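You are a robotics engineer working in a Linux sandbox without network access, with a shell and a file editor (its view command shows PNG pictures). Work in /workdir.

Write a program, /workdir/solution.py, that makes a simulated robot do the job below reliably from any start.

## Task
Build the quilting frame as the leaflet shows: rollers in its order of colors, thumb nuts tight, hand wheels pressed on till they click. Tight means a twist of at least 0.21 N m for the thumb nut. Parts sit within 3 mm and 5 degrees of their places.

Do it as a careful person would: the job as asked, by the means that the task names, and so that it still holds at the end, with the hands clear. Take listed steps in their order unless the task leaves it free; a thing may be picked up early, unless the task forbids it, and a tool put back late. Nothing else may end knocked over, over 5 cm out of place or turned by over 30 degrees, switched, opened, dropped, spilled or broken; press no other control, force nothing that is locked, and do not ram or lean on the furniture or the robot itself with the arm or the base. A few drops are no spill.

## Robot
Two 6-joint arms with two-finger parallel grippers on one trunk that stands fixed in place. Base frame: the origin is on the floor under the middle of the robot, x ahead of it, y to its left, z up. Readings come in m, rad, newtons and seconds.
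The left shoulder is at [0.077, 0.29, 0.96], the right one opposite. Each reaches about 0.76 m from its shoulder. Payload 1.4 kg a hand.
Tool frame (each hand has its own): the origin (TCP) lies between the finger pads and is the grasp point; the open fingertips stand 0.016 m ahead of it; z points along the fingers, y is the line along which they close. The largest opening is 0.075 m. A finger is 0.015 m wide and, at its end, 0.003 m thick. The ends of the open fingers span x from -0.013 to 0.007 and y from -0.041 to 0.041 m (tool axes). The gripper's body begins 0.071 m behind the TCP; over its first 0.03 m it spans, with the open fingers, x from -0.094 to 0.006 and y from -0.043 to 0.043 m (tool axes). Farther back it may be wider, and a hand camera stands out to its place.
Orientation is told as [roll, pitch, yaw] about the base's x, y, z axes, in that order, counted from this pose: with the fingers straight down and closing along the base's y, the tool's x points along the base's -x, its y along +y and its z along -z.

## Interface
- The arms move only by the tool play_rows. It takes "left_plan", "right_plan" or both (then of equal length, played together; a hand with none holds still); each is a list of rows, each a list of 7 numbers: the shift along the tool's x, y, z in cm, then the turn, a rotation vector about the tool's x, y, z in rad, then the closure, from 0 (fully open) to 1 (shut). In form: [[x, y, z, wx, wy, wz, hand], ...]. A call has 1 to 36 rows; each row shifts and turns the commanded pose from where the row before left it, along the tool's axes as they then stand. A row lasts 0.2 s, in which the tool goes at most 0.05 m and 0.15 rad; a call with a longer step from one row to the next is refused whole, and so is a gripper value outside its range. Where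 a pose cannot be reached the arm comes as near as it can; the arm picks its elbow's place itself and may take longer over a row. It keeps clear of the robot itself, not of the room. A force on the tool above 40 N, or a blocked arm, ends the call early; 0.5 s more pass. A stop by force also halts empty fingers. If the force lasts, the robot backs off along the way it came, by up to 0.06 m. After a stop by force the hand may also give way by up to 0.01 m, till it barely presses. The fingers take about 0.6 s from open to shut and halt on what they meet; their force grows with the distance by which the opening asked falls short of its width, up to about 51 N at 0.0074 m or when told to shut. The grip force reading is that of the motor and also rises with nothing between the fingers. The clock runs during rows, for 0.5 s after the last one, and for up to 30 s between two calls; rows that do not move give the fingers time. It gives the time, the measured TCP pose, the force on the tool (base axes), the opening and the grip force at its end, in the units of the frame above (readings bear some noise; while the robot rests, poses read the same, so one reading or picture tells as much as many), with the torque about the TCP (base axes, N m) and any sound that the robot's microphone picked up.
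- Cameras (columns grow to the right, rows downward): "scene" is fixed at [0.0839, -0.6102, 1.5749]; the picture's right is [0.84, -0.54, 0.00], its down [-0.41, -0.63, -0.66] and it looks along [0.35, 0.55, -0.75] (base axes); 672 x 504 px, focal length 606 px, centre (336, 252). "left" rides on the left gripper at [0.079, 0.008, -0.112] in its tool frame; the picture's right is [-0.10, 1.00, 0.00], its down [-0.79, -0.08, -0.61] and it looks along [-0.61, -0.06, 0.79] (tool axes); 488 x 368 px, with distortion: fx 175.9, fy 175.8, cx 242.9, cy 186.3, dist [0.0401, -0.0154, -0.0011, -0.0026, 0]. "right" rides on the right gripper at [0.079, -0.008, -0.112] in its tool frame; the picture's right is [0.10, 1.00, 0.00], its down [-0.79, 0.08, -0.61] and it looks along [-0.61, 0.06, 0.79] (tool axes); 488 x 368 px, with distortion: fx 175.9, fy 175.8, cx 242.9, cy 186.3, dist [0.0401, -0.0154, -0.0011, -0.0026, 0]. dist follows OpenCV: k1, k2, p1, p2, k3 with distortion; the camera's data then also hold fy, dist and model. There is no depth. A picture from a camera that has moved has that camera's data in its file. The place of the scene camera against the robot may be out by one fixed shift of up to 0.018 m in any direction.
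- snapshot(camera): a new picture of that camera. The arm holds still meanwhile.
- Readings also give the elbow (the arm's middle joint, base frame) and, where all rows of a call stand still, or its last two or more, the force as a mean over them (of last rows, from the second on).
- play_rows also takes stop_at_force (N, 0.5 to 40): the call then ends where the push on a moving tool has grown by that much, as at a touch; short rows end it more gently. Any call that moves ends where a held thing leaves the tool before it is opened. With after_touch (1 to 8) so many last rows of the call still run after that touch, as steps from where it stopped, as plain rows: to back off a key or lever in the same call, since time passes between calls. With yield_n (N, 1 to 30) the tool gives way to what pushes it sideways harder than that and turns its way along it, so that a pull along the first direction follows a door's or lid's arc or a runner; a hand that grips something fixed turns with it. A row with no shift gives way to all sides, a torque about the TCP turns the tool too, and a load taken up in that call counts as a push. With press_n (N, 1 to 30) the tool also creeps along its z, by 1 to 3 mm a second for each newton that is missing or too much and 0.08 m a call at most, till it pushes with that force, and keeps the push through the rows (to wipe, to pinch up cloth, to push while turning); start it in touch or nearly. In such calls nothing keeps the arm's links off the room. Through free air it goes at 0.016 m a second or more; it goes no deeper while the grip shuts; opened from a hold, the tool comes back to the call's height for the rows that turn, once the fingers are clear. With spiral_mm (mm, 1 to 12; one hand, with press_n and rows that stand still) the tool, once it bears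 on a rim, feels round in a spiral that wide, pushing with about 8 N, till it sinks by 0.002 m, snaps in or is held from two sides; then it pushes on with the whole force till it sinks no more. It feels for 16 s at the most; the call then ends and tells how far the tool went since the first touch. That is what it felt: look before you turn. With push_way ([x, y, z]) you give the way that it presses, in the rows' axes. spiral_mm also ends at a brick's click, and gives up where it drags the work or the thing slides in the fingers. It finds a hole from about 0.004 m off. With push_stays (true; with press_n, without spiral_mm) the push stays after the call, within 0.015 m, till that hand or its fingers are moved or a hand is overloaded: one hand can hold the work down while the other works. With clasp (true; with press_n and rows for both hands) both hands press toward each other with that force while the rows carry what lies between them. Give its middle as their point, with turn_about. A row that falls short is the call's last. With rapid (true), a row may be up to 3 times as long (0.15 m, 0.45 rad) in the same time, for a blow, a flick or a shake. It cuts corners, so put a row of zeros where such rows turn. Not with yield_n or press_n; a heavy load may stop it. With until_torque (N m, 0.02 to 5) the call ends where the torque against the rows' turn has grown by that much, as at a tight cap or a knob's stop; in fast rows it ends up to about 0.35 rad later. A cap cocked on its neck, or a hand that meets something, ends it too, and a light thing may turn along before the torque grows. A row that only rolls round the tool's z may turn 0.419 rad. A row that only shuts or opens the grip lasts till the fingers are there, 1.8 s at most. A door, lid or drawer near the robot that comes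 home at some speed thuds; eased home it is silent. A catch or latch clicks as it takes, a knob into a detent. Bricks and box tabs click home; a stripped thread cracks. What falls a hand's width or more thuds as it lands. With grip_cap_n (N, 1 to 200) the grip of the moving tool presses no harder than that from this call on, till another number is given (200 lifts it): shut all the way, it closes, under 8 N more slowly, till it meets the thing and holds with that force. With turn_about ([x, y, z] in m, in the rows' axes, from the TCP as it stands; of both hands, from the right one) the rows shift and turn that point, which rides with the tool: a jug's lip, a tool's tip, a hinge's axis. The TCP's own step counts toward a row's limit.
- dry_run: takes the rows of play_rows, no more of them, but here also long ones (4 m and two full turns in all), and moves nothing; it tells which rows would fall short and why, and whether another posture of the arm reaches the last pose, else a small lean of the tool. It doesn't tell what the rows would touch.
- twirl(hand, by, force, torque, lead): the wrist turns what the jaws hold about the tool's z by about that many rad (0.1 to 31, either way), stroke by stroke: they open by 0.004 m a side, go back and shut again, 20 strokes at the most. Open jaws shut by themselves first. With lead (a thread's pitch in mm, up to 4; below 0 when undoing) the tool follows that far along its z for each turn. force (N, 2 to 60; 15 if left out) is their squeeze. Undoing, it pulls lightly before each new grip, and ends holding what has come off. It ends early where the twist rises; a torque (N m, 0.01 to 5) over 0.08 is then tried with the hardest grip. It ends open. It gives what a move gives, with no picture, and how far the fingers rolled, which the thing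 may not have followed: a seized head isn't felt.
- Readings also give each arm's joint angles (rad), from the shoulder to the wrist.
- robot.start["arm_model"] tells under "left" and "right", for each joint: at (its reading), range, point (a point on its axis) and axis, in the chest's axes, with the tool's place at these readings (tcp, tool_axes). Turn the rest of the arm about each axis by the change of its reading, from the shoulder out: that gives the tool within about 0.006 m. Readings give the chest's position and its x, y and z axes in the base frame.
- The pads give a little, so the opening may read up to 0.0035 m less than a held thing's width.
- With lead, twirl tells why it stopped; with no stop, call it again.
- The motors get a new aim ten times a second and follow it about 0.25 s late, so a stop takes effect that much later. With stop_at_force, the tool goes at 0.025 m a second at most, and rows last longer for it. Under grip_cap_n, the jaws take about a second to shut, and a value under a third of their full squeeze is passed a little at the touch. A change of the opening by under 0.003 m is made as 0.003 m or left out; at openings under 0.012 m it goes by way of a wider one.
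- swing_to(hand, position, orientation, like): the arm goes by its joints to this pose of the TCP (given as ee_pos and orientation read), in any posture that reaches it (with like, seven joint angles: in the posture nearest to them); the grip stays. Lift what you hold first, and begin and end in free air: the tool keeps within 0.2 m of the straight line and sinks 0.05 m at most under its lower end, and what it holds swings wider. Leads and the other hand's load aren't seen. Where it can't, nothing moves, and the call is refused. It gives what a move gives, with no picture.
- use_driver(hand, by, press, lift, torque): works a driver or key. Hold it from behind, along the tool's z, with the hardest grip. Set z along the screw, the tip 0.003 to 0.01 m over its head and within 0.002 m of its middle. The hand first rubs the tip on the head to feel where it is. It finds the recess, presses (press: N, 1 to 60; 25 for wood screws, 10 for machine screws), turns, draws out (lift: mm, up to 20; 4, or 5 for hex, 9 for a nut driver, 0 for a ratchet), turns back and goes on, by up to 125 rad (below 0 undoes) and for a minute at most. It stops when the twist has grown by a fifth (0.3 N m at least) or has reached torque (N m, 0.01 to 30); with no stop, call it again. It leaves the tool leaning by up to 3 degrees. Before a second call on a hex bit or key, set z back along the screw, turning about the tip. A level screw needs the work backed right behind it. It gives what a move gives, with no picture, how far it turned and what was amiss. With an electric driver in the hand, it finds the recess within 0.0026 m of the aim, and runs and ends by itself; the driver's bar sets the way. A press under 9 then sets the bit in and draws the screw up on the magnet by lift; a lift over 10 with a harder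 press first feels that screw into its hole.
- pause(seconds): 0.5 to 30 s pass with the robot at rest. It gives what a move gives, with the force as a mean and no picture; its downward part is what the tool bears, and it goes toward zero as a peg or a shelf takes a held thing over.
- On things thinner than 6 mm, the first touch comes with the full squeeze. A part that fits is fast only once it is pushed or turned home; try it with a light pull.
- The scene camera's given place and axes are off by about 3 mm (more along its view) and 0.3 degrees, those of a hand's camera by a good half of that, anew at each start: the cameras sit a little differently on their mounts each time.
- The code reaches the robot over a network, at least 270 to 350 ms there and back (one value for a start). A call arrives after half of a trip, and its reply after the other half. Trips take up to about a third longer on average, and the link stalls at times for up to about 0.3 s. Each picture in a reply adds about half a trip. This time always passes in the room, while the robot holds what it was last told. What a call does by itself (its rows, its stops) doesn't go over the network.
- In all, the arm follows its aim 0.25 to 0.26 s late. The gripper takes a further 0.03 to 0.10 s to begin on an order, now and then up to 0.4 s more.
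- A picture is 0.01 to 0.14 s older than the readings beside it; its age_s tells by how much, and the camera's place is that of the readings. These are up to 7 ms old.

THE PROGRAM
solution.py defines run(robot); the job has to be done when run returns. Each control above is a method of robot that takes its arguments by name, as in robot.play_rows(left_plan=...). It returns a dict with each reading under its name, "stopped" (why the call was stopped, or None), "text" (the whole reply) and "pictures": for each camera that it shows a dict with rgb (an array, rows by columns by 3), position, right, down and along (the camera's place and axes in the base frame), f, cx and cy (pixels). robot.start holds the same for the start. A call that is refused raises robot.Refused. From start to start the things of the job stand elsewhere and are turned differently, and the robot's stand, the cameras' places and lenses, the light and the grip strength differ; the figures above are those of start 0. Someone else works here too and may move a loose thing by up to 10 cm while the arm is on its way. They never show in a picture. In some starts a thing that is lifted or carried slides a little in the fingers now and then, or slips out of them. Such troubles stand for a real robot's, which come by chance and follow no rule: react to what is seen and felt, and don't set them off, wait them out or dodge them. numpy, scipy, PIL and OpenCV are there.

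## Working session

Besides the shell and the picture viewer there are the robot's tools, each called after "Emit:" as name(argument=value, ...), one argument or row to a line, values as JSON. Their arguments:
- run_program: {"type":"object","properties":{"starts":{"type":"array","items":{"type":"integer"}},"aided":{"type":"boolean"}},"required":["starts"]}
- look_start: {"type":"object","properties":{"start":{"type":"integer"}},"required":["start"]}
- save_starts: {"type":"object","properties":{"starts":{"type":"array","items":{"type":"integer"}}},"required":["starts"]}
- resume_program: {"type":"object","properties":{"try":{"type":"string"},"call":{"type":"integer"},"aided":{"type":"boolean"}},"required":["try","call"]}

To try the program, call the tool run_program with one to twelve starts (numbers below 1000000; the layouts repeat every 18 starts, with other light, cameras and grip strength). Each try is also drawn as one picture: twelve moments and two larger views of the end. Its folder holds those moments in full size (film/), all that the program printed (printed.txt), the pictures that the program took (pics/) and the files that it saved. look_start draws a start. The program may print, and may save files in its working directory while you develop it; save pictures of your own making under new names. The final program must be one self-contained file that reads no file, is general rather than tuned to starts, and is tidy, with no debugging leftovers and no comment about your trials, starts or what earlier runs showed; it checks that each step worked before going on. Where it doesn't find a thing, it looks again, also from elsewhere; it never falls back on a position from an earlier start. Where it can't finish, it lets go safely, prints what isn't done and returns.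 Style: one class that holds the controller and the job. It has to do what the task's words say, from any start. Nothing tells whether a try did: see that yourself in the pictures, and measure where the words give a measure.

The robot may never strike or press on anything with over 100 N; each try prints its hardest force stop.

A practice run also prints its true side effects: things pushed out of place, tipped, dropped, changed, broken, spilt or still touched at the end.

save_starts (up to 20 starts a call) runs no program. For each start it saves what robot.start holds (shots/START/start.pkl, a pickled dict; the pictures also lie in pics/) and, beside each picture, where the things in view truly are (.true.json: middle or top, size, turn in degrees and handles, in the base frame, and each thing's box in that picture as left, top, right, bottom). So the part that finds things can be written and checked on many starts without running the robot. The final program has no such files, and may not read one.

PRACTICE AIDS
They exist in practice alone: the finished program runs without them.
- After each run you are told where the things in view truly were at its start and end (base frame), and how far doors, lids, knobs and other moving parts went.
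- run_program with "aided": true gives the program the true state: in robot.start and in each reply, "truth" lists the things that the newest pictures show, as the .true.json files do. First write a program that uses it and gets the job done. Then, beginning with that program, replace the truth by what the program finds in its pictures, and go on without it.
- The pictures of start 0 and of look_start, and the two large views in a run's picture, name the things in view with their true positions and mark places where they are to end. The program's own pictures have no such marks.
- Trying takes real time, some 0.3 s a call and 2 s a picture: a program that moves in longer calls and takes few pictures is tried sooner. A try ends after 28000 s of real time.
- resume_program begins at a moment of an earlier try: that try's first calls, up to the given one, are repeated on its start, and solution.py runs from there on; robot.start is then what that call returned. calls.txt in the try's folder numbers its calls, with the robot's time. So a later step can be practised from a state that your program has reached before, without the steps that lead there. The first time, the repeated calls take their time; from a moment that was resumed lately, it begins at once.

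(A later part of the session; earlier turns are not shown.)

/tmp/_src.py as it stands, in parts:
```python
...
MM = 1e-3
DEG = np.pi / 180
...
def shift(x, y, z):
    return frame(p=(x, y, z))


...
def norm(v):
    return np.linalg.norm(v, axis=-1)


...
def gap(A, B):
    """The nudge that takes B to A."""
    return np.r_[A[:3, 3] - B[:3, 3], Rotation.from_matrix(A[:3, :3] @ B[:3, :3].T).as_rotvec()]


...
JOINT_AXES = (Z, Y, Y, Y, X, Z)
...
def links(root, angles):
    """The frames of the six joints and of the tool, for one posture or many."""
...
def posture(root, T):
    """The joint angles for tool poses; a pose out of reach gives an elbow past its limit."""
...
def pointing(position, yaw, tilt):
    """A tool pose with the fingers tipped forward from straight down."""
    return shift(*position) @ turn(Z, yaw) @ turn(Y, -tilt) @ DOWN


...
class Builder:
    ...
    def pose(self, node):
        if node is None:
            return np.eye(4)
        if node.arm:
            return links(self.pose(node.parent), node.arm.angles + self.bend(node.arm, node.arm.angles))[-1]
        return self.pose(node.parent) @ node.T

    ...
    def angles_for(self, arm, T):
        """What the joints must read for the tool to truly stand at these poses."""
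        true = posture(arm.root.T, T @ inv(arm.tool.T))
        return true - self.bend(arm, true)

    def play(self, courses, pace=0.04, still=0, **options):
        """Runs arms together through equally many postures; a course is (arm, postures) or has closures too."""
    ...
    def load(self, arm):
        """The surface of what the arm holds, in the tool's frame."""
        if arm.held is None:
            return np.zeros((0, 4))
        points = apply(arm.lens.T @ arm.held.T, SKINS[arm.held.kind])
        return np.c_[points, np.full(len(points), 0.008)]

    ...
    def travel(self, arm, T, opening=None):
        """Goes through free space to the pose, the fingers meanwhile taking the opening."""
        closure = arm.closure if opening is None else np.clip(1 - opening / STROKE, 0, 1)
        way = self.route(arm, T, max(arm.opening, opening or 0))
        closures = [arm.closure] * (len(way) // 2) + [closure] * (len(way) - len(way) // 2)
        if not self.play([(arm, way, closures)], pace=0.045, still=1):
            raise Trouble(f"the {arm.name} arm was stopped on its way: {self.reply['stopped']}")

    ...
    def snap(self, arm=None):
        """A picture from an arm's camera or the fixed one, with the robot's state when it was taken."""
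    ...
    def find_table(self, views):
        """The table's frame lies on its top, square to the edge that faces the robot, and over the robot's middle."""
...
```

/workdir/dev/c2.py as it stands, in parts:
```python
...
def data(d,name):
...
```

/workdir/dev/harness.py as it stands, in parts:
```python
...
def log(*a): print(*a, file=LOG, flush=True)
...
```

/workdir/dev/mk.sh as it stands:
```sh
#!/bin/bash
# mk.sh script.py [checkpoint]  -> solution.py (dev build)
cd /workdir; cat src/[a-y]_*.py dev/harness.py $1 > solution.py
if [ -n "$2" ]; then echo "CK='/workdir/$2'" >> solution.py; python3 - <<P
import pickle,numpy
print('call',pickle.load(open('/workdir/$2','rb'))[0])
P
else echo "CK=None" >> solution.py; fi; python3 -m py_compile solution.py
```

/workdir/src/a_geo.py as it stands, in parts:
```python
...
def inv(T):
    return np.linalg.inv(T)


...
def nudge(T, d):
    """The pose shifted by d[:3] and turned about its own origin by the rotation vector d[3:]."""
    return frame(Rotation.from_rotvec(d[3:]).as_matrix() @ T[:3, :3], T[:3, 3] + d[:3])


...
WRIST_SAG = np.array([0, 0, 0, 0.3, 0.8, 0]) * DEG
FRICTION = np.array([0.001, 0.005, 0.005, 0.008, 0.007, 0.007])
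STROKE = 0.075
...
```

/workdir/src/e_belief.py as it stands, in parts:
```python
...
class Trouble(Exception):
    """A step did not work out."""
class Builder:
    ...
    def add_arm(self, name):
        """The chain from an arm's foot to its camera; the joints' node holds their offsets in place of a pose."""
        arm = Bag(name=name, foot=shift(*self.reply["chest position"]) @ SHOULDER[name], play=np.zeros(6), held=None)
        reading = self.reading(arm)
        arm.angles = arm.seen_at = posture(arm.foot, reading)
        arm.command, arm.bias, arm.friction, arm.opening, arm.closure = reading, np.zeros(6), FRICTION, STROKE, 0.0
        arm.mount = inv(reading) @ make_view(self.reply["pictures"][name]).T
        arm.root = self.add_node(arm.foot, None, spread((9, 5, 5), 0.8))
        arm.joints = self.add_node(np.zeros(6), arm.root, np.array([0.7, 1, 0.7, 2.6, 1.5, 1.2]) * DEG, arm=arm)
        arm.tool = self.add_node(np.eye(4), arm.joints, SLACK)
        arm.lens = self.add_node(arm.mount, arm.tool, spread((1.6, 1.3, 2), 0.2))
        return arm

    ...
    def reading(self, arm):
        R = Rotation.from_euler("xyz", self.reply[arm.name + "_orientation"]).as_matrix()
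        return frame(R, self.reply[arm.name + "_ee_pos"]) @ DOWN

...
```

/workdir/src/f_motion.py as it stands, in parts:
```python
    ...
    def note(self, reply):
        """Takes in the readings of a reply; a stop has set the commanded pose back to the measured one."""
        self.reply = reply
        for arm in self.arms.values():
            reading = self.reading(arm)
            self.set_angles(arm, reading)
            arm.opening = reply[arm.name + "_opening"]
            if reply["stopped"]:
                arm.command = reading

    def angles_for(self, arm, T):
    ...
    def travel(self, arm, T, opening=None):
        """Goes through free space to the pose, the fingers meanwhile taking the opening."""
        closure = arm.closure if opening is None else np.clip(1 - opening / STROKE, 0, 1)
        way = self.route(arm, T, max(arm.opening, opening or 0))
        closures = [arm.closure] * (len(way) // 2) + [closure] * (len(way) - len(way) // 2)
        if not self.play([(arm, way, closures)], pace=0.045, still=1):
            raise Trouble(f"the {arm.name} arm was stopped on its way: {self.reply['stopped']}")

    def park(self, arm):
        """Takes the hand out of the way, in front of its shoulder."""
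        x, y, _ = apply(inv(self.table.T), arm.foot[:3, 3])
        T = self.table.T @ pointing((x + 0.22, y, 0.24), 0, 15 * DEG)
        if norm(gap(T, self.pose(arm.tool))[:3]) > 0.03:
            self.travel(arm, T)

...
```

```bash
cd /workdir && cat > dev/x4.py <<'E'
def steer2(b,arm,T,still,pace,idle_,comp,gain,F0=np.array([1,5,3,10,8,10])*MM):
    start=arm.angles;need=b.angles_for(arm,T)-start
    *joints,tool=links(arm.foot,start)
    J=np.array([np.cross(F[:3,k],tool[:3,3]-F[:3,3]) for F,k in zip(joints,JOINT_AXES)]).T
    idle=need[3:]*(np.abs(need[3:])<idle_)
    need+=np.r_[np.linalg.solve(J[:,:3],J[:,3:]@idle),-idle]
    old=posture(arm.foot,arm.command)-start-arm.bias
    mix=np.clip(np.abs(need)/comp,0,1)
    lead=(1-mix)*np.clip(old,-F0,F0)+mix*np.sign(need)*F0
    b.play([(arm,[start+need+lead+arm.bias])],pace=pace,still=still)
    miss=(start+need-arm.angles)*mix
    arm.bias=np.clip(arm.bias+gain*miss,-.02,.02)
def script(b):
    V=[b.snap()];b.find_table(V);arm=b.arms['right']
    for k in range(3):
        r=b.play([(arm,[posture(arm.foot,shift(.03,0,-.02)@arm.command)])],stop_at_force=.5);log(r,b.reply['stopped'],b.reply['t'])
        if not r: break
    for name,a in (('A',(2,.005,.006,.001,.3)),('B',(2,.005,.006,.004,.3)),('C',(2,.005,.006,.004,.1)),('D',(2,.002,.006,.004,.1)),('E',(3,.03,.006,.004,.1)),('F',(2,.005,0,.008,.1)),('G',(2,.005,.012,.008,0))):
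        rng=np.random.default_rng(1);E=[]
        for P in (pointing((.52,-.12,.92),.3,25*DEG),pointing((.43,.085,.90),1.7,25*DEG),pointing((.42,-.15,.92),.6,0)):
            arm.bias=np.zeros(6);b.travel(arm,P);z=0;d=np.zeros(3)
            for dz in (8,4,3,3,3,3,0,0,4,10,3):
                z-=dz;d=rng.normal(0,.6,3)*MM if dz in(0,4) else d;T=shift(*d)@shift(0,0,z*MM)@P;steer2(b,arm,T,*a);E.append(gap(b.pose(arm.tool),T)*U)
        E=np.array(E);e=norm(E[:,:3]).reshape(3,-1)
        log(name,'rms',np.sqrt((E**2).mean(0)).round(2),'mean',E.mean(0)[:3].round(1),'by step',e.mean(0).round(1),'by pose',e.mean(1).round(1),'max %.1f'%e.max())
E
dev/mk.sh dev/x4.py
```

```text
(no output)
```

Emit:
run_program(
  starts=[2],
  aided=true,
)

```text
start 2: the program ran to its end; ended at 456 s after 254 calls; force stops 0; side effects: none; picture: runs/016_start2/film.png
truly, at the start (base frame, m): frame base middle [0.559, -0.009, 0.792], turned -92.0 degrees; side cheek middle [0.54, -0.191, 0.767], turned -85.0 degrees; cap rail middle [0.597, -0.315, 0.747], turned -90.0 degrees; side cheek middle [0.56, -0.246, 0.767], turned -90.0 degrees; cap rail middle [0.543, -0.366, 0.747], turned -88.0 degrees; orange roller middle [0.563, 0.167, 0.76], turned -90.0 degrees; white roller middle [0.563, 0.271, 0.76], turned -90.0 degrees; blue roller middle [0.563, 0.219, 0.76], turned -90.0 degrees; washer middle [0.442, 0.421, 0.756], turned -8.0 degrees; washer middle [0.496, 0.413, 0.756], turned -8.0 degrees; washer middle [0.549, 0.406, 0.756], turned -8.0 degrees; washer middle [0.603, 0.398, 0.756], turned -8.0 degrees; hand wheel middle [0.422, 0.341, 0.749], turned 3.0 degrees; hand wheel middle [0.546, 0.338, 0.749], turned -5.0 degrees; hand wheel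 middle [0.737, 0.354, 0.749], turned -27.0 degrees; thumb nut middle [0.448, -0.42, 0.748], turned 3.0 degrees
truly, at the end (base frame, m): frame base middle [0.559, -0.009, 0.792], turned -92.0 degrees; side cheek middle [0.54, -0.191, 0.767], turned -85.0 degrees; cap rail middle [0.597, -0.315, 0.747], turned -90.0 degrees; side cheek middle [0.56, -0.246, 0.767], turned -90.0 degrees; cap rail middle [0.543, -0.366, 0.747], turned -88.0 degrees; orange roller middle [0.563, 0.167, 0.76], turned -90.0 degrees; white roller middle [0.563, 0.271, 0.76], turned -90.0 degrees; blue roller middle [0.563, 0.219, 0.76], turned -90.0 degrees; washer middle [0.442, 0.421, 0.756], turned -8.0 degrees; washer middle [0.496, 0.413, 0.756], turned -8.0 degrees; washer middle [0.549, 0.406, 0.756], turned -8.0 degrees; washer middle [0.603, 0.398, 0.756], turned -8.0 degrees; hand wheel middle [0.422, 0.341, 0.749], turned 3.0 degrees; hand wheel middle [0.546, 0.338, 0.749], turned -5.0 degrees; hand wheel middle [0.737, 0.354, 0.749], turned -27.0 degrees; thumb nut middle [0.448, -0.42, 0.748], turned 3.0 degrees
```

```bash
cd /workdir && cat runs/016_start2/log.txt; python3 dev/c2.py 016_start2
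```

```text
   !! 2 play_rows stopped in row 1 (right hand): the force on the tool changed by as much as was asked; the commanded pose now lies on the row's line, as far along as the tool got {}
False stopped in row 1 (right hand): the force on the tool changed by as much as was asked; the commanded pose now lies on the row's line, as far along as the tool got 2.1
A rms [1.88 1.66 1.58 0.2  0.31 0.73] mean [-0.8 -0.9  0.1] by step [4.3 3.8 3.1 1.6 1.9 1.4 2.5 3.  1.5 2.3 2.7] by pose [1.5 2.7 3.4] max 6.1
B rms [3.54 3.23 1.96 0.35 0.44 1.03] mean [-2.7 -2.8 -0.8] by step [7.7 6.2 6.1 3.5 4.1 3.2 3.7 5.6 3.5 5.1 4.2] by pose [4.8 3.8 5.8] max 9.1
C rms [4.52 4.91 1.58 0.29 0.32 1.83] mean [-2.5 -4.6  0.8] by step [8.8 8.6 8.5 6.5 7.1 6.5 6.1 5.9 4.5 5.2 5. ] by pose [6.6 5.7 7.5] max 9.5
D rms [4.89 6.03 1.76 0.31 0.45 1.93] mean [-3.1 -5.6  0.5] by step [10.6  9.4  8.6  8.4  8.1  6.1  7.   6.3  7.1  5.7  5.9] by pose [10.   5.9  6.8] max 12.6
E rms [4.49 6.1  2.14 0.39 0.36 1.9 ] mean [-2.3 -5.6  1. ] by step [10.2  9.9  9.7  8.   8.   6.6  7.1  7.8  6.   5.3  5. ] by pose [8.8 6.7 7.3] max 12.4
F rms [3.96 6.04 1.97 0.31 0.27 1.88] mean [-1.7 -5.6  0.6] by step [10.5 10.   9.   7.5  6.9  6.9  6.   6.4  5.5  4.8  5.3] by pose [8.4 6.4 6.7] max 12.8
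G rms [5.41 9.24 2.76 0.58 0.48 2.48] mean [-3.4 -8.9  1.7] by step [11.3 10.9 10.6 11.7 10.6 11.2 10.8 10.8 10.4 10.1 10.6] by pose [13.6  8.8 10.1] max 14.9
016_start2 right 252 D [ -6.8  -0.    3.2  -5.1   2.9 -44.9] F [ 4.1  3.3  1.8  6.7 10.4 14.2] rms0 [4.92 2.97 2.31 0.92 1.04 2.55] steer [1.71 2.16 1.23 0.67 0.71 1.11] other [1.28 2.06 1.47 0.8  0.76 1.74]
    joint [ 2.6  7.7 13.4  5.7  3.2  3. ]
```

```bash
cd /workdir && python3 - <<'E'
import sys;sys.path.insert(0,'dev')
from c2 import *
for d in ('016_start2','012_start0'):
  foot,C0,D=data('runs/'+d,'right')
  for i in range(0,len(D),12)[:21 if '16' in d else 21]:
    if '12' in d and i%36: continue
    g=np.mean([gap(e.M,e.Cs[-1]) for e in D[i+1:i+12]],0)
    print(D[i].n,D[i].rows,(g*1e3).round(0),D[i].q.round(2))
r=pickle.load(open('runs/016_start2/rec.pkl','rb'))
print(r[14][3]['text'][:200]);print(set(k for x in r for k in x[3]))
E
```

```text
3 14 [-3.  0.  2.  6.  7. -4.] [ 0.38  0.64 -0.34 -0.73 -0.03 -0.08]
15 16 [  2.  -6.   0. -12.   6. -43.] [ 0.75  1.02 -0.96 -0.35  0.33  0.85]
27 15 [ -6.  -4.   3.  -1.   4. -41.] [ 0.41  0.63 -0.35 -0.29  0.    0.17]
39 8 [ -6.  -9.   3.  -8.   6. -42.] [ 0.37  0.63 -0.32 -0.73 -0.04 -0.08]
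51 17 [  3.  -7.   0. -14.   3. -52.] [ 0.75  1.01 -0.94 -0.36  0.34  0.85]
63 15 [ -8.  -5.   4.  -1.   3. -49.] [ 0.41  0.63 -0.34 -0.29  0.    0.16]
75 8 [ -7. -10.   4.  -5.   5. -51.] [ 0.37  0.63 -0.31 -0.73 -0.04 -0.09]
87 17 [  5.  -9.   2. -13.   1. -65.] [ 0.75  1.01 -0.95 -0.35  0.33  0.84]
99 15 [ -9.  -6.   4.  -3.   5. -60.] [ 0.41  0.62 -0.33 -0.29  0.    0.16]
111 8 [ -8. -13.   4.  -5.   4. -58.] [ 0.37  0.61 -0.3  -0.73 -0.04 -0.09]
123 17 [  5.  -9.   2. -12.   2. -65.] [ 0.75  1.   -0.93 -0.36  0.33  0.84]
135 15 [ -9.  -6.   5.  -1.   8. -60.] [ 0.4   0.62 -0.33 -0.29  0.    0.16]
147 8 [ -7. -13.   5.  -6.   5. -62.] [ 0.37  0.61 -0.3  -0.72 -0.05 -0.1 ]
159 17 [  5. -10.   1. -13.   4. -62.] [ 0.75  1.01 -0.94 -0.36  0.34  0.85]
171 15 [ -9.  -7.   5.  -4.   5. -61.] [ 0.41  0.62 -0.33 -0.29  0.    0.15]
183 8 [ -6. -13.   5.  -9.   3. -59.] [ 0.36  0.62 -0.32 -0.71 -0.05 -0.09]
195 17 [  6. -10.   0. -16.   4. -64.] [ 0.74  1.02 -0.98 -0.34  0.33  0.84]
207 15 [ -7.  -8.   4.  -8.   2. -60.] [ 0.4   0.63 -0.35 -0.28  0.    0.16]
219 8 [ -6. -14.   4. -12.   2. -51.] [ 0.36  0.62 -0.31 -0.73 -0.04 -0.09]
231 17 [  4.  -9.   1.  -9.  10. -58.] [ 0.74  1.02 -0.95 -0.35  0.33  0.84]
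243 15 [ -8.  -7.   4.  -1.   7. -56.] [ 0.4   0.62 -0.33 -0.28  0.    0.15]
3 1 [ 2. -0.  1. -5. -7.  8.] [ 0.37  0.66 -0.32 -0.76 -0.03 -0.07]
39 4 [ 2. -1.  0. -7. -9.  1.] [ 0.37  0.66 -0.33 -0.76 -0.03 -0.07]
75 1 [  2.  -0.   1.  -2. -14.  10.] [ 0.37  0.66 -0.32 -0.76 -0.03 -0.07]
111 3 [  2.  -1.   1.  -8. -12.   7.] [ 0.38  0.66 -0.34 -0.76 -0.04 -0.07]
147 6 [  2.   1.   1.  -3. -10.  11.] [ 0.38  0.66 -0.33 -0.77 -0.04 -0.07]
183 6 [  1.   2.   1.  -3. -11.   9.] [ 0.38  0.66 -0.33 -0.76 -0.04 -0.07]
219 3 [  2.   1.   1.  -6. -11.  -0.] [ 0.37  0.66 -0.32 -0.77 -0.04 -0.07]
t: 27.3
left_ee_pos: [0.2988, 0.1491, 1.0005]
left_orientation: [-0.012, -0.004, -0.011]
left_ft_force: [0.5, 0.1, 0.5]
left_wrist_torque: [0.0, -0.02, 0.0]
left_opening: 0.075
left_gripper_force: 0.1
{'truth', 'right_joint angles', "right joints allow a turn about the tool's z of", 'left_ft_force', 'chest axes', 'stopped in row 1 (right hand)', 'right_opening', 'chest position', 'right_ft_force', 'stopped', 'taken', 'right_elbow', 'left_wrist_torque', 'right_ee_pos', 't', 'right_mean force', 'right hand out of reach, approached as far as the arm can', 'left_mean force', 'right_orientation', 'right_wrist_torque', 'left_joint angles', 'left_gripper_force', 'left_opening', 'text', 'right_gripper_force', 'left_orientation', 'left_ee_pos', 'left_elbow'}
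```

```bash
cd /workdir && python3 - <<'E'
import pickle,glob
for d in sorted(glob.glob('runs/01[2-6]*')):
  r=pickle.load(open(d+'/rec.pkl','rb'))
  for n,f,kw,x in r:
    for k in x:
        if 'reach' in k or (k=='taken' and n<4): print(d,n,k,x[k],x.get('right_joint angles'),x.get('left_joint angles'))
E
```

```text
runs/012_start0 1 taken  None None
runs/013_start0 1 taken  None None
runs/014_start2 1 taken  None None
runs/014_start4 1 taken  None None
runs/016_start2 1 taken  None None
runs/016_start2 15 right hand out of reach, approached as far as the arm can row 15 (row 15: the arm would meet the other arm; short by 0.006 m and 0.035 rad) [0.75, 1.021, 0.0, 0.613, 1.22, 1.244, -0.85] [0.487, 0.182, 0.0, 1.545, 1.408, 1.562, 0.476]
```

```bash
cd /workdir && python3 - <<'E'
def sub(f,a,b,n=1):
    s=open(f).read();assert a in s,(f,a);open(f,'w').write(s.replace(a,b,n))
sub('src/a_geo.py','FRICTION = np.array([0.001, 0.005, 0.005, 0.008, 0.007, 0.007])','FRICTION = np.array([0.001, 0.005, 0.003, 0.01, 0.008, 0.01])')
f='src/f_motion.py'
sub(f,'''        """Takes in the readings of a reply; a stop has set the commanded pose back to the measured one."""''','''        """Takes in the readings of a reply; after a stop or a pose out of reach, the command is near the reading."""''')
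sub(f,'''            if reply["stopped"]:
                arm.command = reading
''','''            if reply["stopped"] or any(key.startswith(arm.name + " hand out of reach") for key in reply):
                arm.command, arm.trips = reading, 1
''')
sub(f,'''        if not self.play([(arm, way, closures)], pace=0.045, still=1):
            raise Trouble(f"the {arm.name} arm was stopped on its way: {self.reply['stopped']}")
''','''        expected = arm.angles
        for angles in way:
            expected = np.clip(expected, angles - FRICTION, angles + FRICTION)
        if not self.play([(arm, way, closures)], pace=0.045, still=3):
            raise Trouble(f"the {arm.name} arm was stopped on its way: {self.reply['stopped']}")
        arm.trips, arm.bias = arm.trips + 1, np.zeros(6)
        drift = gap(self.reading(arm), links(arm.foot, expected)[-1] @ inv(links(arm.foot, way[-1])[-1]) @ arm.command)
        arm.command = nudge(arm.command, drift * max(1 / arm.trips, 0.2))
''')
sub('src/e_belief.py','arm.command, arm.bias, arm.friction, arm.opening, arm.closure = reading, np.zeros(6), FRICTION, STROKE, 0.0','arm.command, arm.bias, arm.trips, arm.opening, arm.closure = reading, np.zeros(6), 0, STROKE, 0.0')
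s=open('dev/x4.py').read()
i=s.index('    for k in range(3):');j=s.index('    for name,a in')
s=s[:i]+"    b.park(b.arms['left'])\n    for P in (pointing((.52,-.12,.92),.3,25*DEG),pointing((.43,.085,.90),1.7,25*DEG),pointing((.42,-.15,.92),.6,0)): b.travel(arm,P)\n"+s[j:]
open('dev/x4.py','w').write(s)
E
dev/mk.sh dev/x4.py
```

```text
(no output)
```

Emit:
run_program(
  starts=[2],
  aided=true,
)

```text
start 2: the program ran to its end; ended at 476 s after 257 calls; force stops 0; side effects: none; picture: runs/017_start2/film.png
truly, at the start (base frame, m): frame base middle [0.559, -0.009, 0.792], turned -92.0 degrees; side cheek middle [0.54, -0.191, 0.767], turned -85.0 degrees; cap rail middle [0.597, -0.315, 0.747], turned -90.0 degrees; side cheek middle [0.56, -0.246, 0.767], turned -90.0 degrees; cap rail middle [0.543, -0.366, 0.747], turned -88.0 degrees; orange roller middle [0.563, 0.167, 0.76], turned -90.0 degrees; white roller middle [0.563, 0.271, 0.76], turned -90.0 degrees; blue roller middle [0.563, 0.219, 0.76], turned -90.0 degrees; washer middle [0.442, 0.421, 0.756], turned -8.0 degrees; washer middle [0.496, 0.413, 0.756], turned -8.0 degrees; washer middle [0.549, 0.406, 0.756], turned -8.0 degrees; washer middle [0.603, 0.398, 0.756], turned -8.0 degrees; hand wheel middle [0.422, 0.341, 0.749], turned 3.0 degrees; hand wheel middle [0.546, 0.338, 0.749], turned -5.0 degrees; hand wheel middle [0.737, 0.354, 0.749], turned -27.0 degrees; thumb nut middle [0.448, -0.42, 0.748], turned 3.0 degrees
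truly, at the end (base frame, m): frame base middle [0.559, -0.008, 0.792], turned -92.0 degrees; side cheek middle [0.54, -0.191, 0.767], turned -85.0 degrees; cap rail middle [0.597, -0.315, 0.747], turned -90.0 degrees; side cheek middle [0.56, -0.246, 0.767], turned -90.0 degrees; cap rail middle [0.543, -0.366, 0.747], turned -88.0 degrees; orange roller middle [0.563, 0.167, 0.76], turned -90.0 degrees; white roller middle [0.563, 0.271, 0.76], turned -90.0 degrees; blue roller middle [0.563, 0.219, 0.76], turned -90.0 degrees; washer middle [0.442, 0.421, 0.756], turned -8.0 degrees; washer middle [0.496, 0.413, 0.756], turned -8.0 degrees; washer middle [0.549, 0.406, 0.756], turned -8.0 degrees; washer middle [0.603, 0.398, 0.756], turned -8.0 degrees; hand wheel middle [0.422, 0.341, 0.749], turned 3.0 degrees; hand wheel middle [0.546, 0.338, 0.749], turned -5.0 degrees; hand wheel middle [0.737, 0.354, 0.749], turned -27.0 degrees; thumb nut middle [0.448, -0.42, 0.748], turned 3.0 degrees
```

```bash
cd /workdir && cat runs/017_start2/log.txt; python3 dev/c2.py 017_start2
```

```text
A rms [1.09 0.75 1.48 0.19 0.22 0.17] mean [ 0.3  0.2 -0.1] by step [1.2 1.5 1.2 1.  2.1 1.6 1.8 1.3 3.1 1.6 1.5] by pose [1.2 2.2 1.5] max 5.1
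B rms [1.03 0.7  1.4  0.18 0.19 0.18] mean [ 0.1  0.1 -0.2] by step [1.9 1.9 1.  1.3 1.1 1.  1.5 1.9 3.  1.2 1.2] by pose [1.6 1.8 1.2] max 4.2
C rms [0.76 0.67 1.06 0.21 0.19 0.22] mean [ 0.2  0.4 -0.3] by step [1.6 1.5 1.  1.7 1.7 1.3 1.1 1.  1.7 1.4 1.2] by pose [1.4 1.3 1.5] max 2.5
D rms [0.83 0.51 1.01 0.16 0.12 0.17] mean [ 0.4  0.1 -0. ] by step [1.7 1.5 1.1 1.5 1.3 1.  1.5 1.1 1.2 0.8 1.1] by pose [1.2 1.3 1.2] max 2.6
E rms [0.99 0.74 1.22 0.14 0.21 0.22] mean [0.6 0.2 0.2] by step [2.  1.6 2.4 1.8 1.3 1.3 1.5 1.2 2.  1.3 1. ] by pose [1.3 2.1 1.4] max 3.4
F rms [0.87 0.64 1.16 0.11 0.16 0.1 ] mean [0.5 0.4 0.3] by step [1.5 1.9 1.9 1.  0.8 0.8 1.5 1.1 2.  1.2 1.9] by pose [1.3 1.6 1.4] max 3.4
G rms [1.02 0.93 1.33 0.38 0.24 0.29] mean [ 0.5  0.2 -0.1] by step [0.9 1.5 2.4 1.6 2.7 1.9 1.9 1.5 1.3 1.9 0.8] by pose [1.1 2.5 1.5] max 4.4
017_start2 right 255 D [-0.2 -0.9 -0.  -1.2  0.3  0.3] F [ 1.2  4.7  1.   6.6  7.2 10. ] rms0 [0.92 0.75 1.38 0.49 0.66 0.34] steer [0.8  0.57 1.18 0.35 0.5  0.29] other [0.78 0.82 1.24 0.54 0.73 0.33]
    joint [1.1 3.4 7.8 5.5 1.4 1.4]
```

```bash
cd /workdir && cat > dev/x3.py <<'E'
def script(b):
    V=[b.snap()];b.find_table(V);arm=b.arms['right'];b.park(b.arms['left'])
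    for P in (pointing((.43,.085,.92),1.2,25*DEG),):
        b.travel(arm,P)
        for d,n in (((0,0,-1),22),((0,0,1),12),((.5,.5,0),8),((-.5,-.5,0),14)):
            log(d)
            for i in range(n):
                b.play([(arm,[posture(arm.foot,shift(*np.array(d)*MM)@arm.command)])])
                q=np.array(b.reply['right_joint angles'])[[0,1,3,4,5,6]]*(1,1,1,1,-1,-1)+np.array([0,0,-1,-1,1,0])*np.pi/2
                log('  ',np.rint((posture(arm.foot,arm.command)-q)*1e3).astype(int),((b.reading(arm)[:3,3]-arm.command[:3,3])*1e3).round(1),b.reply['right_ft_force'],np.rint(q[1:4]*1e3))
E
dev/mk.sh dev/x3.py
```

```text
(no output)
```

Emit:
run_program(
  starts=[2],
  aided=true,
)

```text
start 2: the program ran to its end; ended at 70 s after 59 calls; force stops 0; side effects: none; picture: runs/018_start2/film.png
truly, at the start (base frame, m): frame base middle [0.559, -0.009, 0.792], turned -92.0 degrees; side cheek middle [0.54, -0.191, 0.767], turned -85.0 degrees; cap rail middle [0.597, -0.315, 0.747], turned -90.0 degrees; side cheek middle [0.56, -0.246, 0.767], turned -90.0 degrees; cap rail middle [0.543, -0.366, 0.747], turned -88.0 degrees; orange roller middle [0.563, 0.167, 0.76], turned -90.0 degrees; white roller middle [0.563, 0.271, 0.76], turned -90.0 degrees; blue roller middle [0.563, 0.219, 0.76], turned -90.0 degrees; washer middle [0.442, 0.421, 0.756], turned -8.0 degrees; washer middle [0.496, 0.413, 0.756], turned -8.0 degrees; washer middle [0.549, 0.406, 0.756], turned -8.0 degrees; washer middle [0.603, 0.398, 0.756], turned -8.0 degrees; hand wheel middle [0.422, 0.341, 0.749], turned 3.0 degrees; hand wheel middle [0.546, 0.338, 0.749], turned -5.0 degrees; hand wheel middle [0.737, 0.354, 0.749], turned -27.0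 degrees; thumb nut middle [0.448, -0.42, 0.748], turned 3.0 degrees
truly, at the end (base frame, m): frame base middle [0.559, -0.009, 0.792], turned -92.0 degrees; side cheek middle [0.54, -0.191, 0.767], turned -85.0 degrees; cap rail middle [0.597, -0.315, 0.747], turned -90.0 degrees; side cheek middle [0.56, -0.246, 0.767], turned -90.0 degrees; cap rail middle [0.543, -0.366, 0.747], turned -88.0 degrees; orange roller middle [0.563, 0.167, 0.76], turned -90.0 degrees; white roller middle [0.563, 0.271, 0.76], turned -90.0 degrees; blue roller middle [0.563, 0.219, 0.76], turned -90.0 degrees; washer middle [0.442, 0.421, 0.756], turned -8.0 degrees; washer middle [0.496, 0.413, 0.756], turned -8.0 degrees; washer middle [0.549, 0.406, 0.756], turned -8.0 degrees; washer middle [0.603, 0.398, 0.756], turned -8.0 degrees; hand wheel middle [0.422, 0.341, 0.749], turned 3.0 degrees; hand wheel middle [0.546, 0.338, 0.749], turned -5.0 degrees; hand wheel middle [0.737, 0.354, 0.749], turned -27.0 degrees; thumb nut middle [0.448, -0.42, 0.748], turned 3.0 degrees
```

```bash
cd /workdir && cat runs/018_start2/log.txt
```

```text
(0, 0, -1)
   [ 0  4  0 -9  9 11] [-0.7 -2.1  1.4] [-4.8, -4.5, -1.2] [ 895. -789. -503.]
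   [  0   1   6 -11   7  11] [-0.1 -1.2  2.3] [0.1, -0.5, 0.9] [ 897. -789. -506.]
   [  0   0   7 -10   7  11] [-0.4 -1.5  1.4] [1.2, 1.5, 2.0] [ 897. -784. -512.]
   [  0   1   5 -11   7  11] [-0.6 -1.6  1. ] [2.5, 2.8, 1.5] [ 895. -777. -515.]
   [ 0  0 -1 -9  7 11] [-1.2 -1.9 -0.3] [4.1, 3.6, 1.8] [ 895. -766. -522.]
   [-2 -1  4 -9  7 11] [-0.6 -1.1  0.2] [2.8, 1.7, 0.5] [ 895. -765. -527.]
   [ 0 -1  3 -9  7 11] [-0.8 -1.2  0.1] [3.2, 4.2, 0.9] [ 895. -759. -531.]
   [ 0 -2  1 -9  7 11] [-0.8 -1.2 -0.5] [2.9, 2.2, 1.5] [ 895. -752. -536.]
   [-2 -2  2 -9  7 11] [-1.2 -1.4 -0.7] [4.0, 4.0, 1.2] [ 894. -747. -540.]
   [ -2  -3   7 -11   7  11] [-0.8 -0.8  0.2] [3.0, 2.3, 2.2] [ 895. -747. -543.]
   [  0  -4  10 -12   7  11] [ 0.2 -0.9  0.9] [2.8, 2.0, 2.9] [ 895. -745. -546.]
   [  0  -4  12 -15   7  11] [-0.3 -1.   0.8] [3.0, 3.6, 1.2] [ 895. -742. -548.]
   [  0  -5  13 -15   7  11] [-0.3 -1.   0.6] [-3.1, -2.2, 0.0] [ 895. -738. -552.]
   [ -2  -5  13 -14   7  11] [-0.5 -0.9  0.3] [4.1, 2.5, 1.5] [ 895. -733. -557.]
   [  0  -6  15 -14   7  11] [ 0.1 -0.6  0.9] [1.8, 2.0, 0.8] [ 895. -731. -562.]
   [ -2  -5   8 -11   7  11] [-0.5 -1.1 -0.7] [3.8, 4.3, 1.3] [ 894. -719. -569.]
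   [ -2  -6   8 -11   7  11] [-0.8 -1.  -1. ] [5.7, 5.1, 1.3] [ 894. -714. -573.]
   [ -2  -7  14 -15   7  11] [-0.6 -0.9 -0.3] [-4.9, -4.8, -2.1] [ 895. -716. -574.]
   [ -2  -6  12 -13   7  11] [-0.6 -0.7 -0.6] [0.7, 0.8, 0.8] [ 894. -709. -580.]
   [  0  -7  14 -16   7  11] [-0.2 -0.6  0.3] [2.5, 3.7, 1.4] [ 894. -707. -581.]
   [ -2  -7  12 -13   7  11] [-0.7 -0.8 -0.5] [4.3, 4.8, 1.1] [ 894. -700. -588.]
   [ -2  -7  14 -13   7  11] [-0.4 -0.4  0.2] [2.5, 1.2, 1.2] [ 894. -698. -592.]
(0, 0, 1)
   [-2 -8 10 -9  7 11] [-0.4 -0.1 -0.8] [-0.7, -0.7, 0.3] [ 895. -698. -592.]
   [ 0 -8 12 -7  7 11] [ 0.8  0.2 -0.3] [-4.3, -4.5, -1.4] [ 895. -705. -590.]
   [ 0 -7 12 -3  7 11] [ 1.3  0.7 -0.3] [-3.0, -4.0, -2.0] [ 895. -709. -590.]
   [-2 -7 12  1  7 11] [2.2 1.9 0.4] [-6.3, -4.5, -2.0] [ 895. -714. -590.]
   [-2 -6  8  6  7 11] [ 2.   2.  -0.2] [3.2, 3.5, 1.5] [ 894. -714. -590.]
   [ 0 -6 10  5  7 11] [ 2.5  1.9 -0. ] [-4.9, -3.5, -1.3] [ 895. -721. -585.]
   [ 0 -6  9  5  7 11] [ 2.6  1.4 -0.1] [-5.9, -4.4, -2.6] [ 895. -725. -581.]
   [ 0 -4  5  9  7 11] [ 2.1  1.3 -0.8] [-0.3, -0.4, 0.2] [ 894. -725. -580.]
   [ 0 -5  5  6  5 11] [ 2.2  1.  -0.4] [-3.7, -3.8, -3.0] [ 895. -730. -573.]
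   [ 0 -4  8  6  5 11] [2.8 1.6 0.5] [-5.5, -4.7, -2.2] [ 895. -738. -569.]
   [ 0 -4  5  8  5 11] [ 2.   1.4 -0.3] [-4.9, -4.6, -2.1] [ 895. -740. -566.]
   [ 0 -3  7  8  5 11] [2.7 1.5 0.5] [-5.3, -4.6, -2.8] [ 895. -747. -562.]
(0.5, 0.5, 0)
   [ 0 -2  9  7  5 11] [2.7 1.8 1.9] [-7.4, -6.5, -1.4] [ 899. -758. -557.]
   [ 0  0  1  9  5 11] [2.  1.1 1.8] [-5.8, -5.9, -1.9] [ 901. -759. -555.]
   [-2 -3 10  6  5 11] [1.9 2.5 2. ] [-7.2, -6.6, -2.0] [ 909. -777. -548.]
   [-2  0  4  6  5 11] [1.7 1.6 2.1] [-7.2, -7.3, -1.4] [ 911. -780. -543.]
   [-2 -2  3  8  5 11] [2.  2.  1.1] [-7.0, -6.6, -2.4] [ 918. -789. -541.]
   [-2  4 -4 12  5 11] [1.5 1.5 1.2] [-6.6, -5.9, -2.9] [ 918. -791. -541.]
   [-2  2 -2 14  5 11] [1.8 2.1 1.4] [-8.2, -6.6, -1.6] [ 925. -803. -538.]
   [-2  3 -5 13  5 11] [1.4 1.9 1.7] [-6.5, -7.1, -2.0] [ 929. -810. -533.]
(-0.5, -0.5, 0)
   [-2 -2  5  9  5 11] [1.9 2.4 1.7] [-6.7, -5.9, -2.5] [ 929. -810. -533.]
   [-2 -5 12  4  5 10] [2.2 2.3 1.2] [2.3, 3.2, 1.1] [ 927. -807. -533.]
   [  0 -11  21   0   5  10] [3.4 2.1 1.2] [1.4, 1.5, 1.4] [ 927. -807. -533.]
   [  0 -14  15  -3   5  10] [ 1.1  0.8 -2.5] [6.9, 6.2, 0.9] [ 925. -791. -534.]
   [ -2 -17  17  -8   5  10] [ 0.7  0.6 -3.7] [7.6, 7.8, 2.2] [ 923. -784. -534.]
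   [ -2 -10   5 -10   5  10] [-1.4 -1.3 -3.9] [6.9, 7.7, 1.4] [ 911. -763. -536.]
   [ -2  -9   7 -10   5  10] [-1.4 -1.  -3.8] [7.2, 7.1, 1.1] [ 906. -756. -540.]
   [-2 -3 -7 -4  5 10] [-2.1 -1.9 -4.2] [7.2, 5.8, 1.5] [ 895. -733. -550.]
   [-2 -7 -1 -6  5 10] [-1.4 -1.6 -3.7] [6.4, 6.6, 1.3] [ 894. -731. -552.]
   [ -2 -12   7  -9   5  10] [-0.9 -1.  -3.7] [7.0, 6.3, 1.7] [ 894. -730. -552.]
   [ -2 -10  10 -12   5  10] [-1.  -0.7 -3.2] [6.7, 6.9, 0.8] [ 888. -725. -553.]
   [ -2 -15  17 -14   5  10] [-0.5 -0.1 -3.1] [7.1, 6.9, 1.3] [ 888. -723. -555.]
   [ -2 -12   6  -8   5  10] [-1.2 -0.8 -3.9] [7.5, 7.4, 0.8] [ 880. -704. -564.]
   [  0 -16  14 -10   5  10] [-0.3 -0.3 -3.8] [5.2, 5.2, -0.1] [ 880. -704. -566.]
```

```bash
cd /workdir && ls -la src dev && wc -l src/*
```

```text
dev:
total 276
drwxr-xr-x  2 agent agent  4096 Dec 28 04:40 .
drwxr-xr-x 10 agent agent  4096 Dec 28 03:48 ..
-rw-r--r--  1 agent agent  2643 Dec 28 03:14 ba.py
-rw-r--r--  1 agent agent 15689 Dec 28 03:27 ba0.pkl
-rw-r--r--  1 agent agent 15689 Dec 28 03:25 ba16.pkl
-rw-r--r--  1 agent agent 15689 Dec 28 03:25 ba4.pkl
-rw-r--r--  1 agent agent 15689 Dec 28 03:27 ba9.pkl
-rw-r--r--  1 agent agent   945 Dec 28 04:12 c1.py
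-rw-r--r--  1 agent agent  1749 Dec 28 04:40 c2.py
-rw-r--r--  1 agent agent  1777 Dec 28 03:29 ctl0.py
-rw-r--r--  1 agent agent   830 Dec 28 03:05 e1.py
-rw-r--r--  1 agent agent  1573 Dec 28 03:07 e2.py
-rw-r--r--  1 agent agent  1462 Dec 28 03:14 e3.py
-rw-r--r--  1 agent agent  2743 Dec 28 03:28 e4.py
-rw-r--r--  1 agent agent   798 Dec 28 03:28 e5.py
-rw-r--r--  1 agent agent  1622 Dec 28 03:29 e6.py
-rw-r--r--  1 agent agent   894 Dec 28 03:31 e7.py
-rw-r--r--  1 agent agent  1238 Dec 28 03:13 f1.py
-rw-r--r--  1 agent agent  1550 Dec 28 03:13 f2.py
-rw-r--r--  1 agent agent  1029 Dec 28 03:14 f3.py
-rw-r--r--  1 agent agent  1920 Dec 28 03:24 f4.py
-rw-r--r--  1 agent agent  4434 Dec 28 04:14 harness.py
-rw-r--r--  1 agent agent  2534 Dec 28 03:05 kin.py
-rw-r--r--  1 agent agent  1049 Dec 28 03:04 kin0.py
-rw-r--r--  1 agent agent  1816 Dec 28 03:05 kin_.py
-rw-r--r--  1 agent agent  3418 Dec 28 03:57 lib.py
-rw-r--r--  1 agent agent   449 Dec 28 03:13 load.py
-rwxr-xr-x  1 agent agent   361 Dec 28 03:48 mk.sh
-rw-r--r--  1 agent agent  4245 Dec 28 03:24 models.py
-rw-r--r--  1 agent agent   786 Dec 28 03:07 mont.py
-rw-r--r--  1 agent agent   457 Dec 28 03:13 mount.pkl
-rw-r--r--  1 agent agent   766 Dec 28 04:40 ov.py
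-rw-r--r--  1 agent agent  1014 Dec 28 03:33 plot.py
-rw-r--r--  1 agent agent  1977 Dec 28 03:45 s1.py
-rw-r--r--  1 agent agent  1035 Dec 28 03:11 stiff.py
-rw-r--r--  1 agent agent   951 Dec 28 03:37 t1.py
-rw-r--r--  1 agent agent   873 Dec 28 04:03 t10.py
-rw-r--r--  1 agent agent   656 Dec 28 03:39 t2.py
-rw-r--r--  1 agent agent   549 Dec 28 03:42 t3.py
-rw-r--r--  1 agent agent   747 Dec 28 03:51 t4.py
-rw-r--r--  1 agent agent  1256 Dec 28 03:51 t5.py
-rw-r--r--  1 agent agent  1589 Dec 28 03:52 t6.py
-rw-r--r--  1 agent agent   474 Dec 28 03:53 t7.py
-rw-r--r--  1 agent agent  1627 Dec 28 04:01 t8.py
-rw-r--r--  1 agent agent  1250 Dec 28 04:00 t9.py
-rw-r--r--  1 agent agent  1232 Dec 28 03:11 tri.py
-rw-r--r--  1 agent agent  9298 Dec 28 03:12 vis.py
-rw-r--r--  1 agent agent  1216 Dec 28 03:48 x1.py
-rw-r--r--  1 agent agent   325 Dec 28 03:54 x2.py
-rw-r--r--  1 agent agent   695 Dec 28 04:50 x3.py
-rw-r--r--  1 agent agent  1758 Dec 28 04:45 x4.py
-rw-r--r--  1 agent agent   686 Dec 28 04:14 x5.py
-rw-r--r--  1 agent agent  1696 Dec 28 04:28 x6.py

src:
total 104
drwxr-xr-x  2 agent agent  4096 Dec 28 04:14 .
drwxr-xr-x 10 agent agent  4096 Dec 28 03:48 ..
-rw-r--r--  1 agent agent  4812 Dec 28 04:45 a_geo.py
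-rw-r--r--  1 agent agent  8542 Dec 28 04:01 b_shapes.py
-rw-r--r--  1 agent agent 12476 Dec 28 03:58 c_vision.py
-rw-r--r--  1 agent agent  5508 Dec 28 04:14 d_reach.py
-rw-r--r--  1 agent agent  9889 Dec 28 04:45 e_belief.py
-rw-r--r--  1 agent agent  9818 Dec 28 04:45 f_motion.py
-rw-r--r--  1 agent agent  9497 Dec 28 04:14 g_finding.py
-rw-r--r--  1 agent agent  4280 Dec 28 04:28 h_handling.py
-rw-r--r--  1 agent agent  7348 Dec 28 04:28 i_job.py
  138 src/a_geo.py
  160 src/b_shapes.py
  233 src/c_vision.py
  108 src/d_reach.py
  198 src/e_belief.py
  177 src/f_motion.py
  163 src/g_finding.py
   82 src/h_handling.py
  136 src/i_job.py
 1395 total
```

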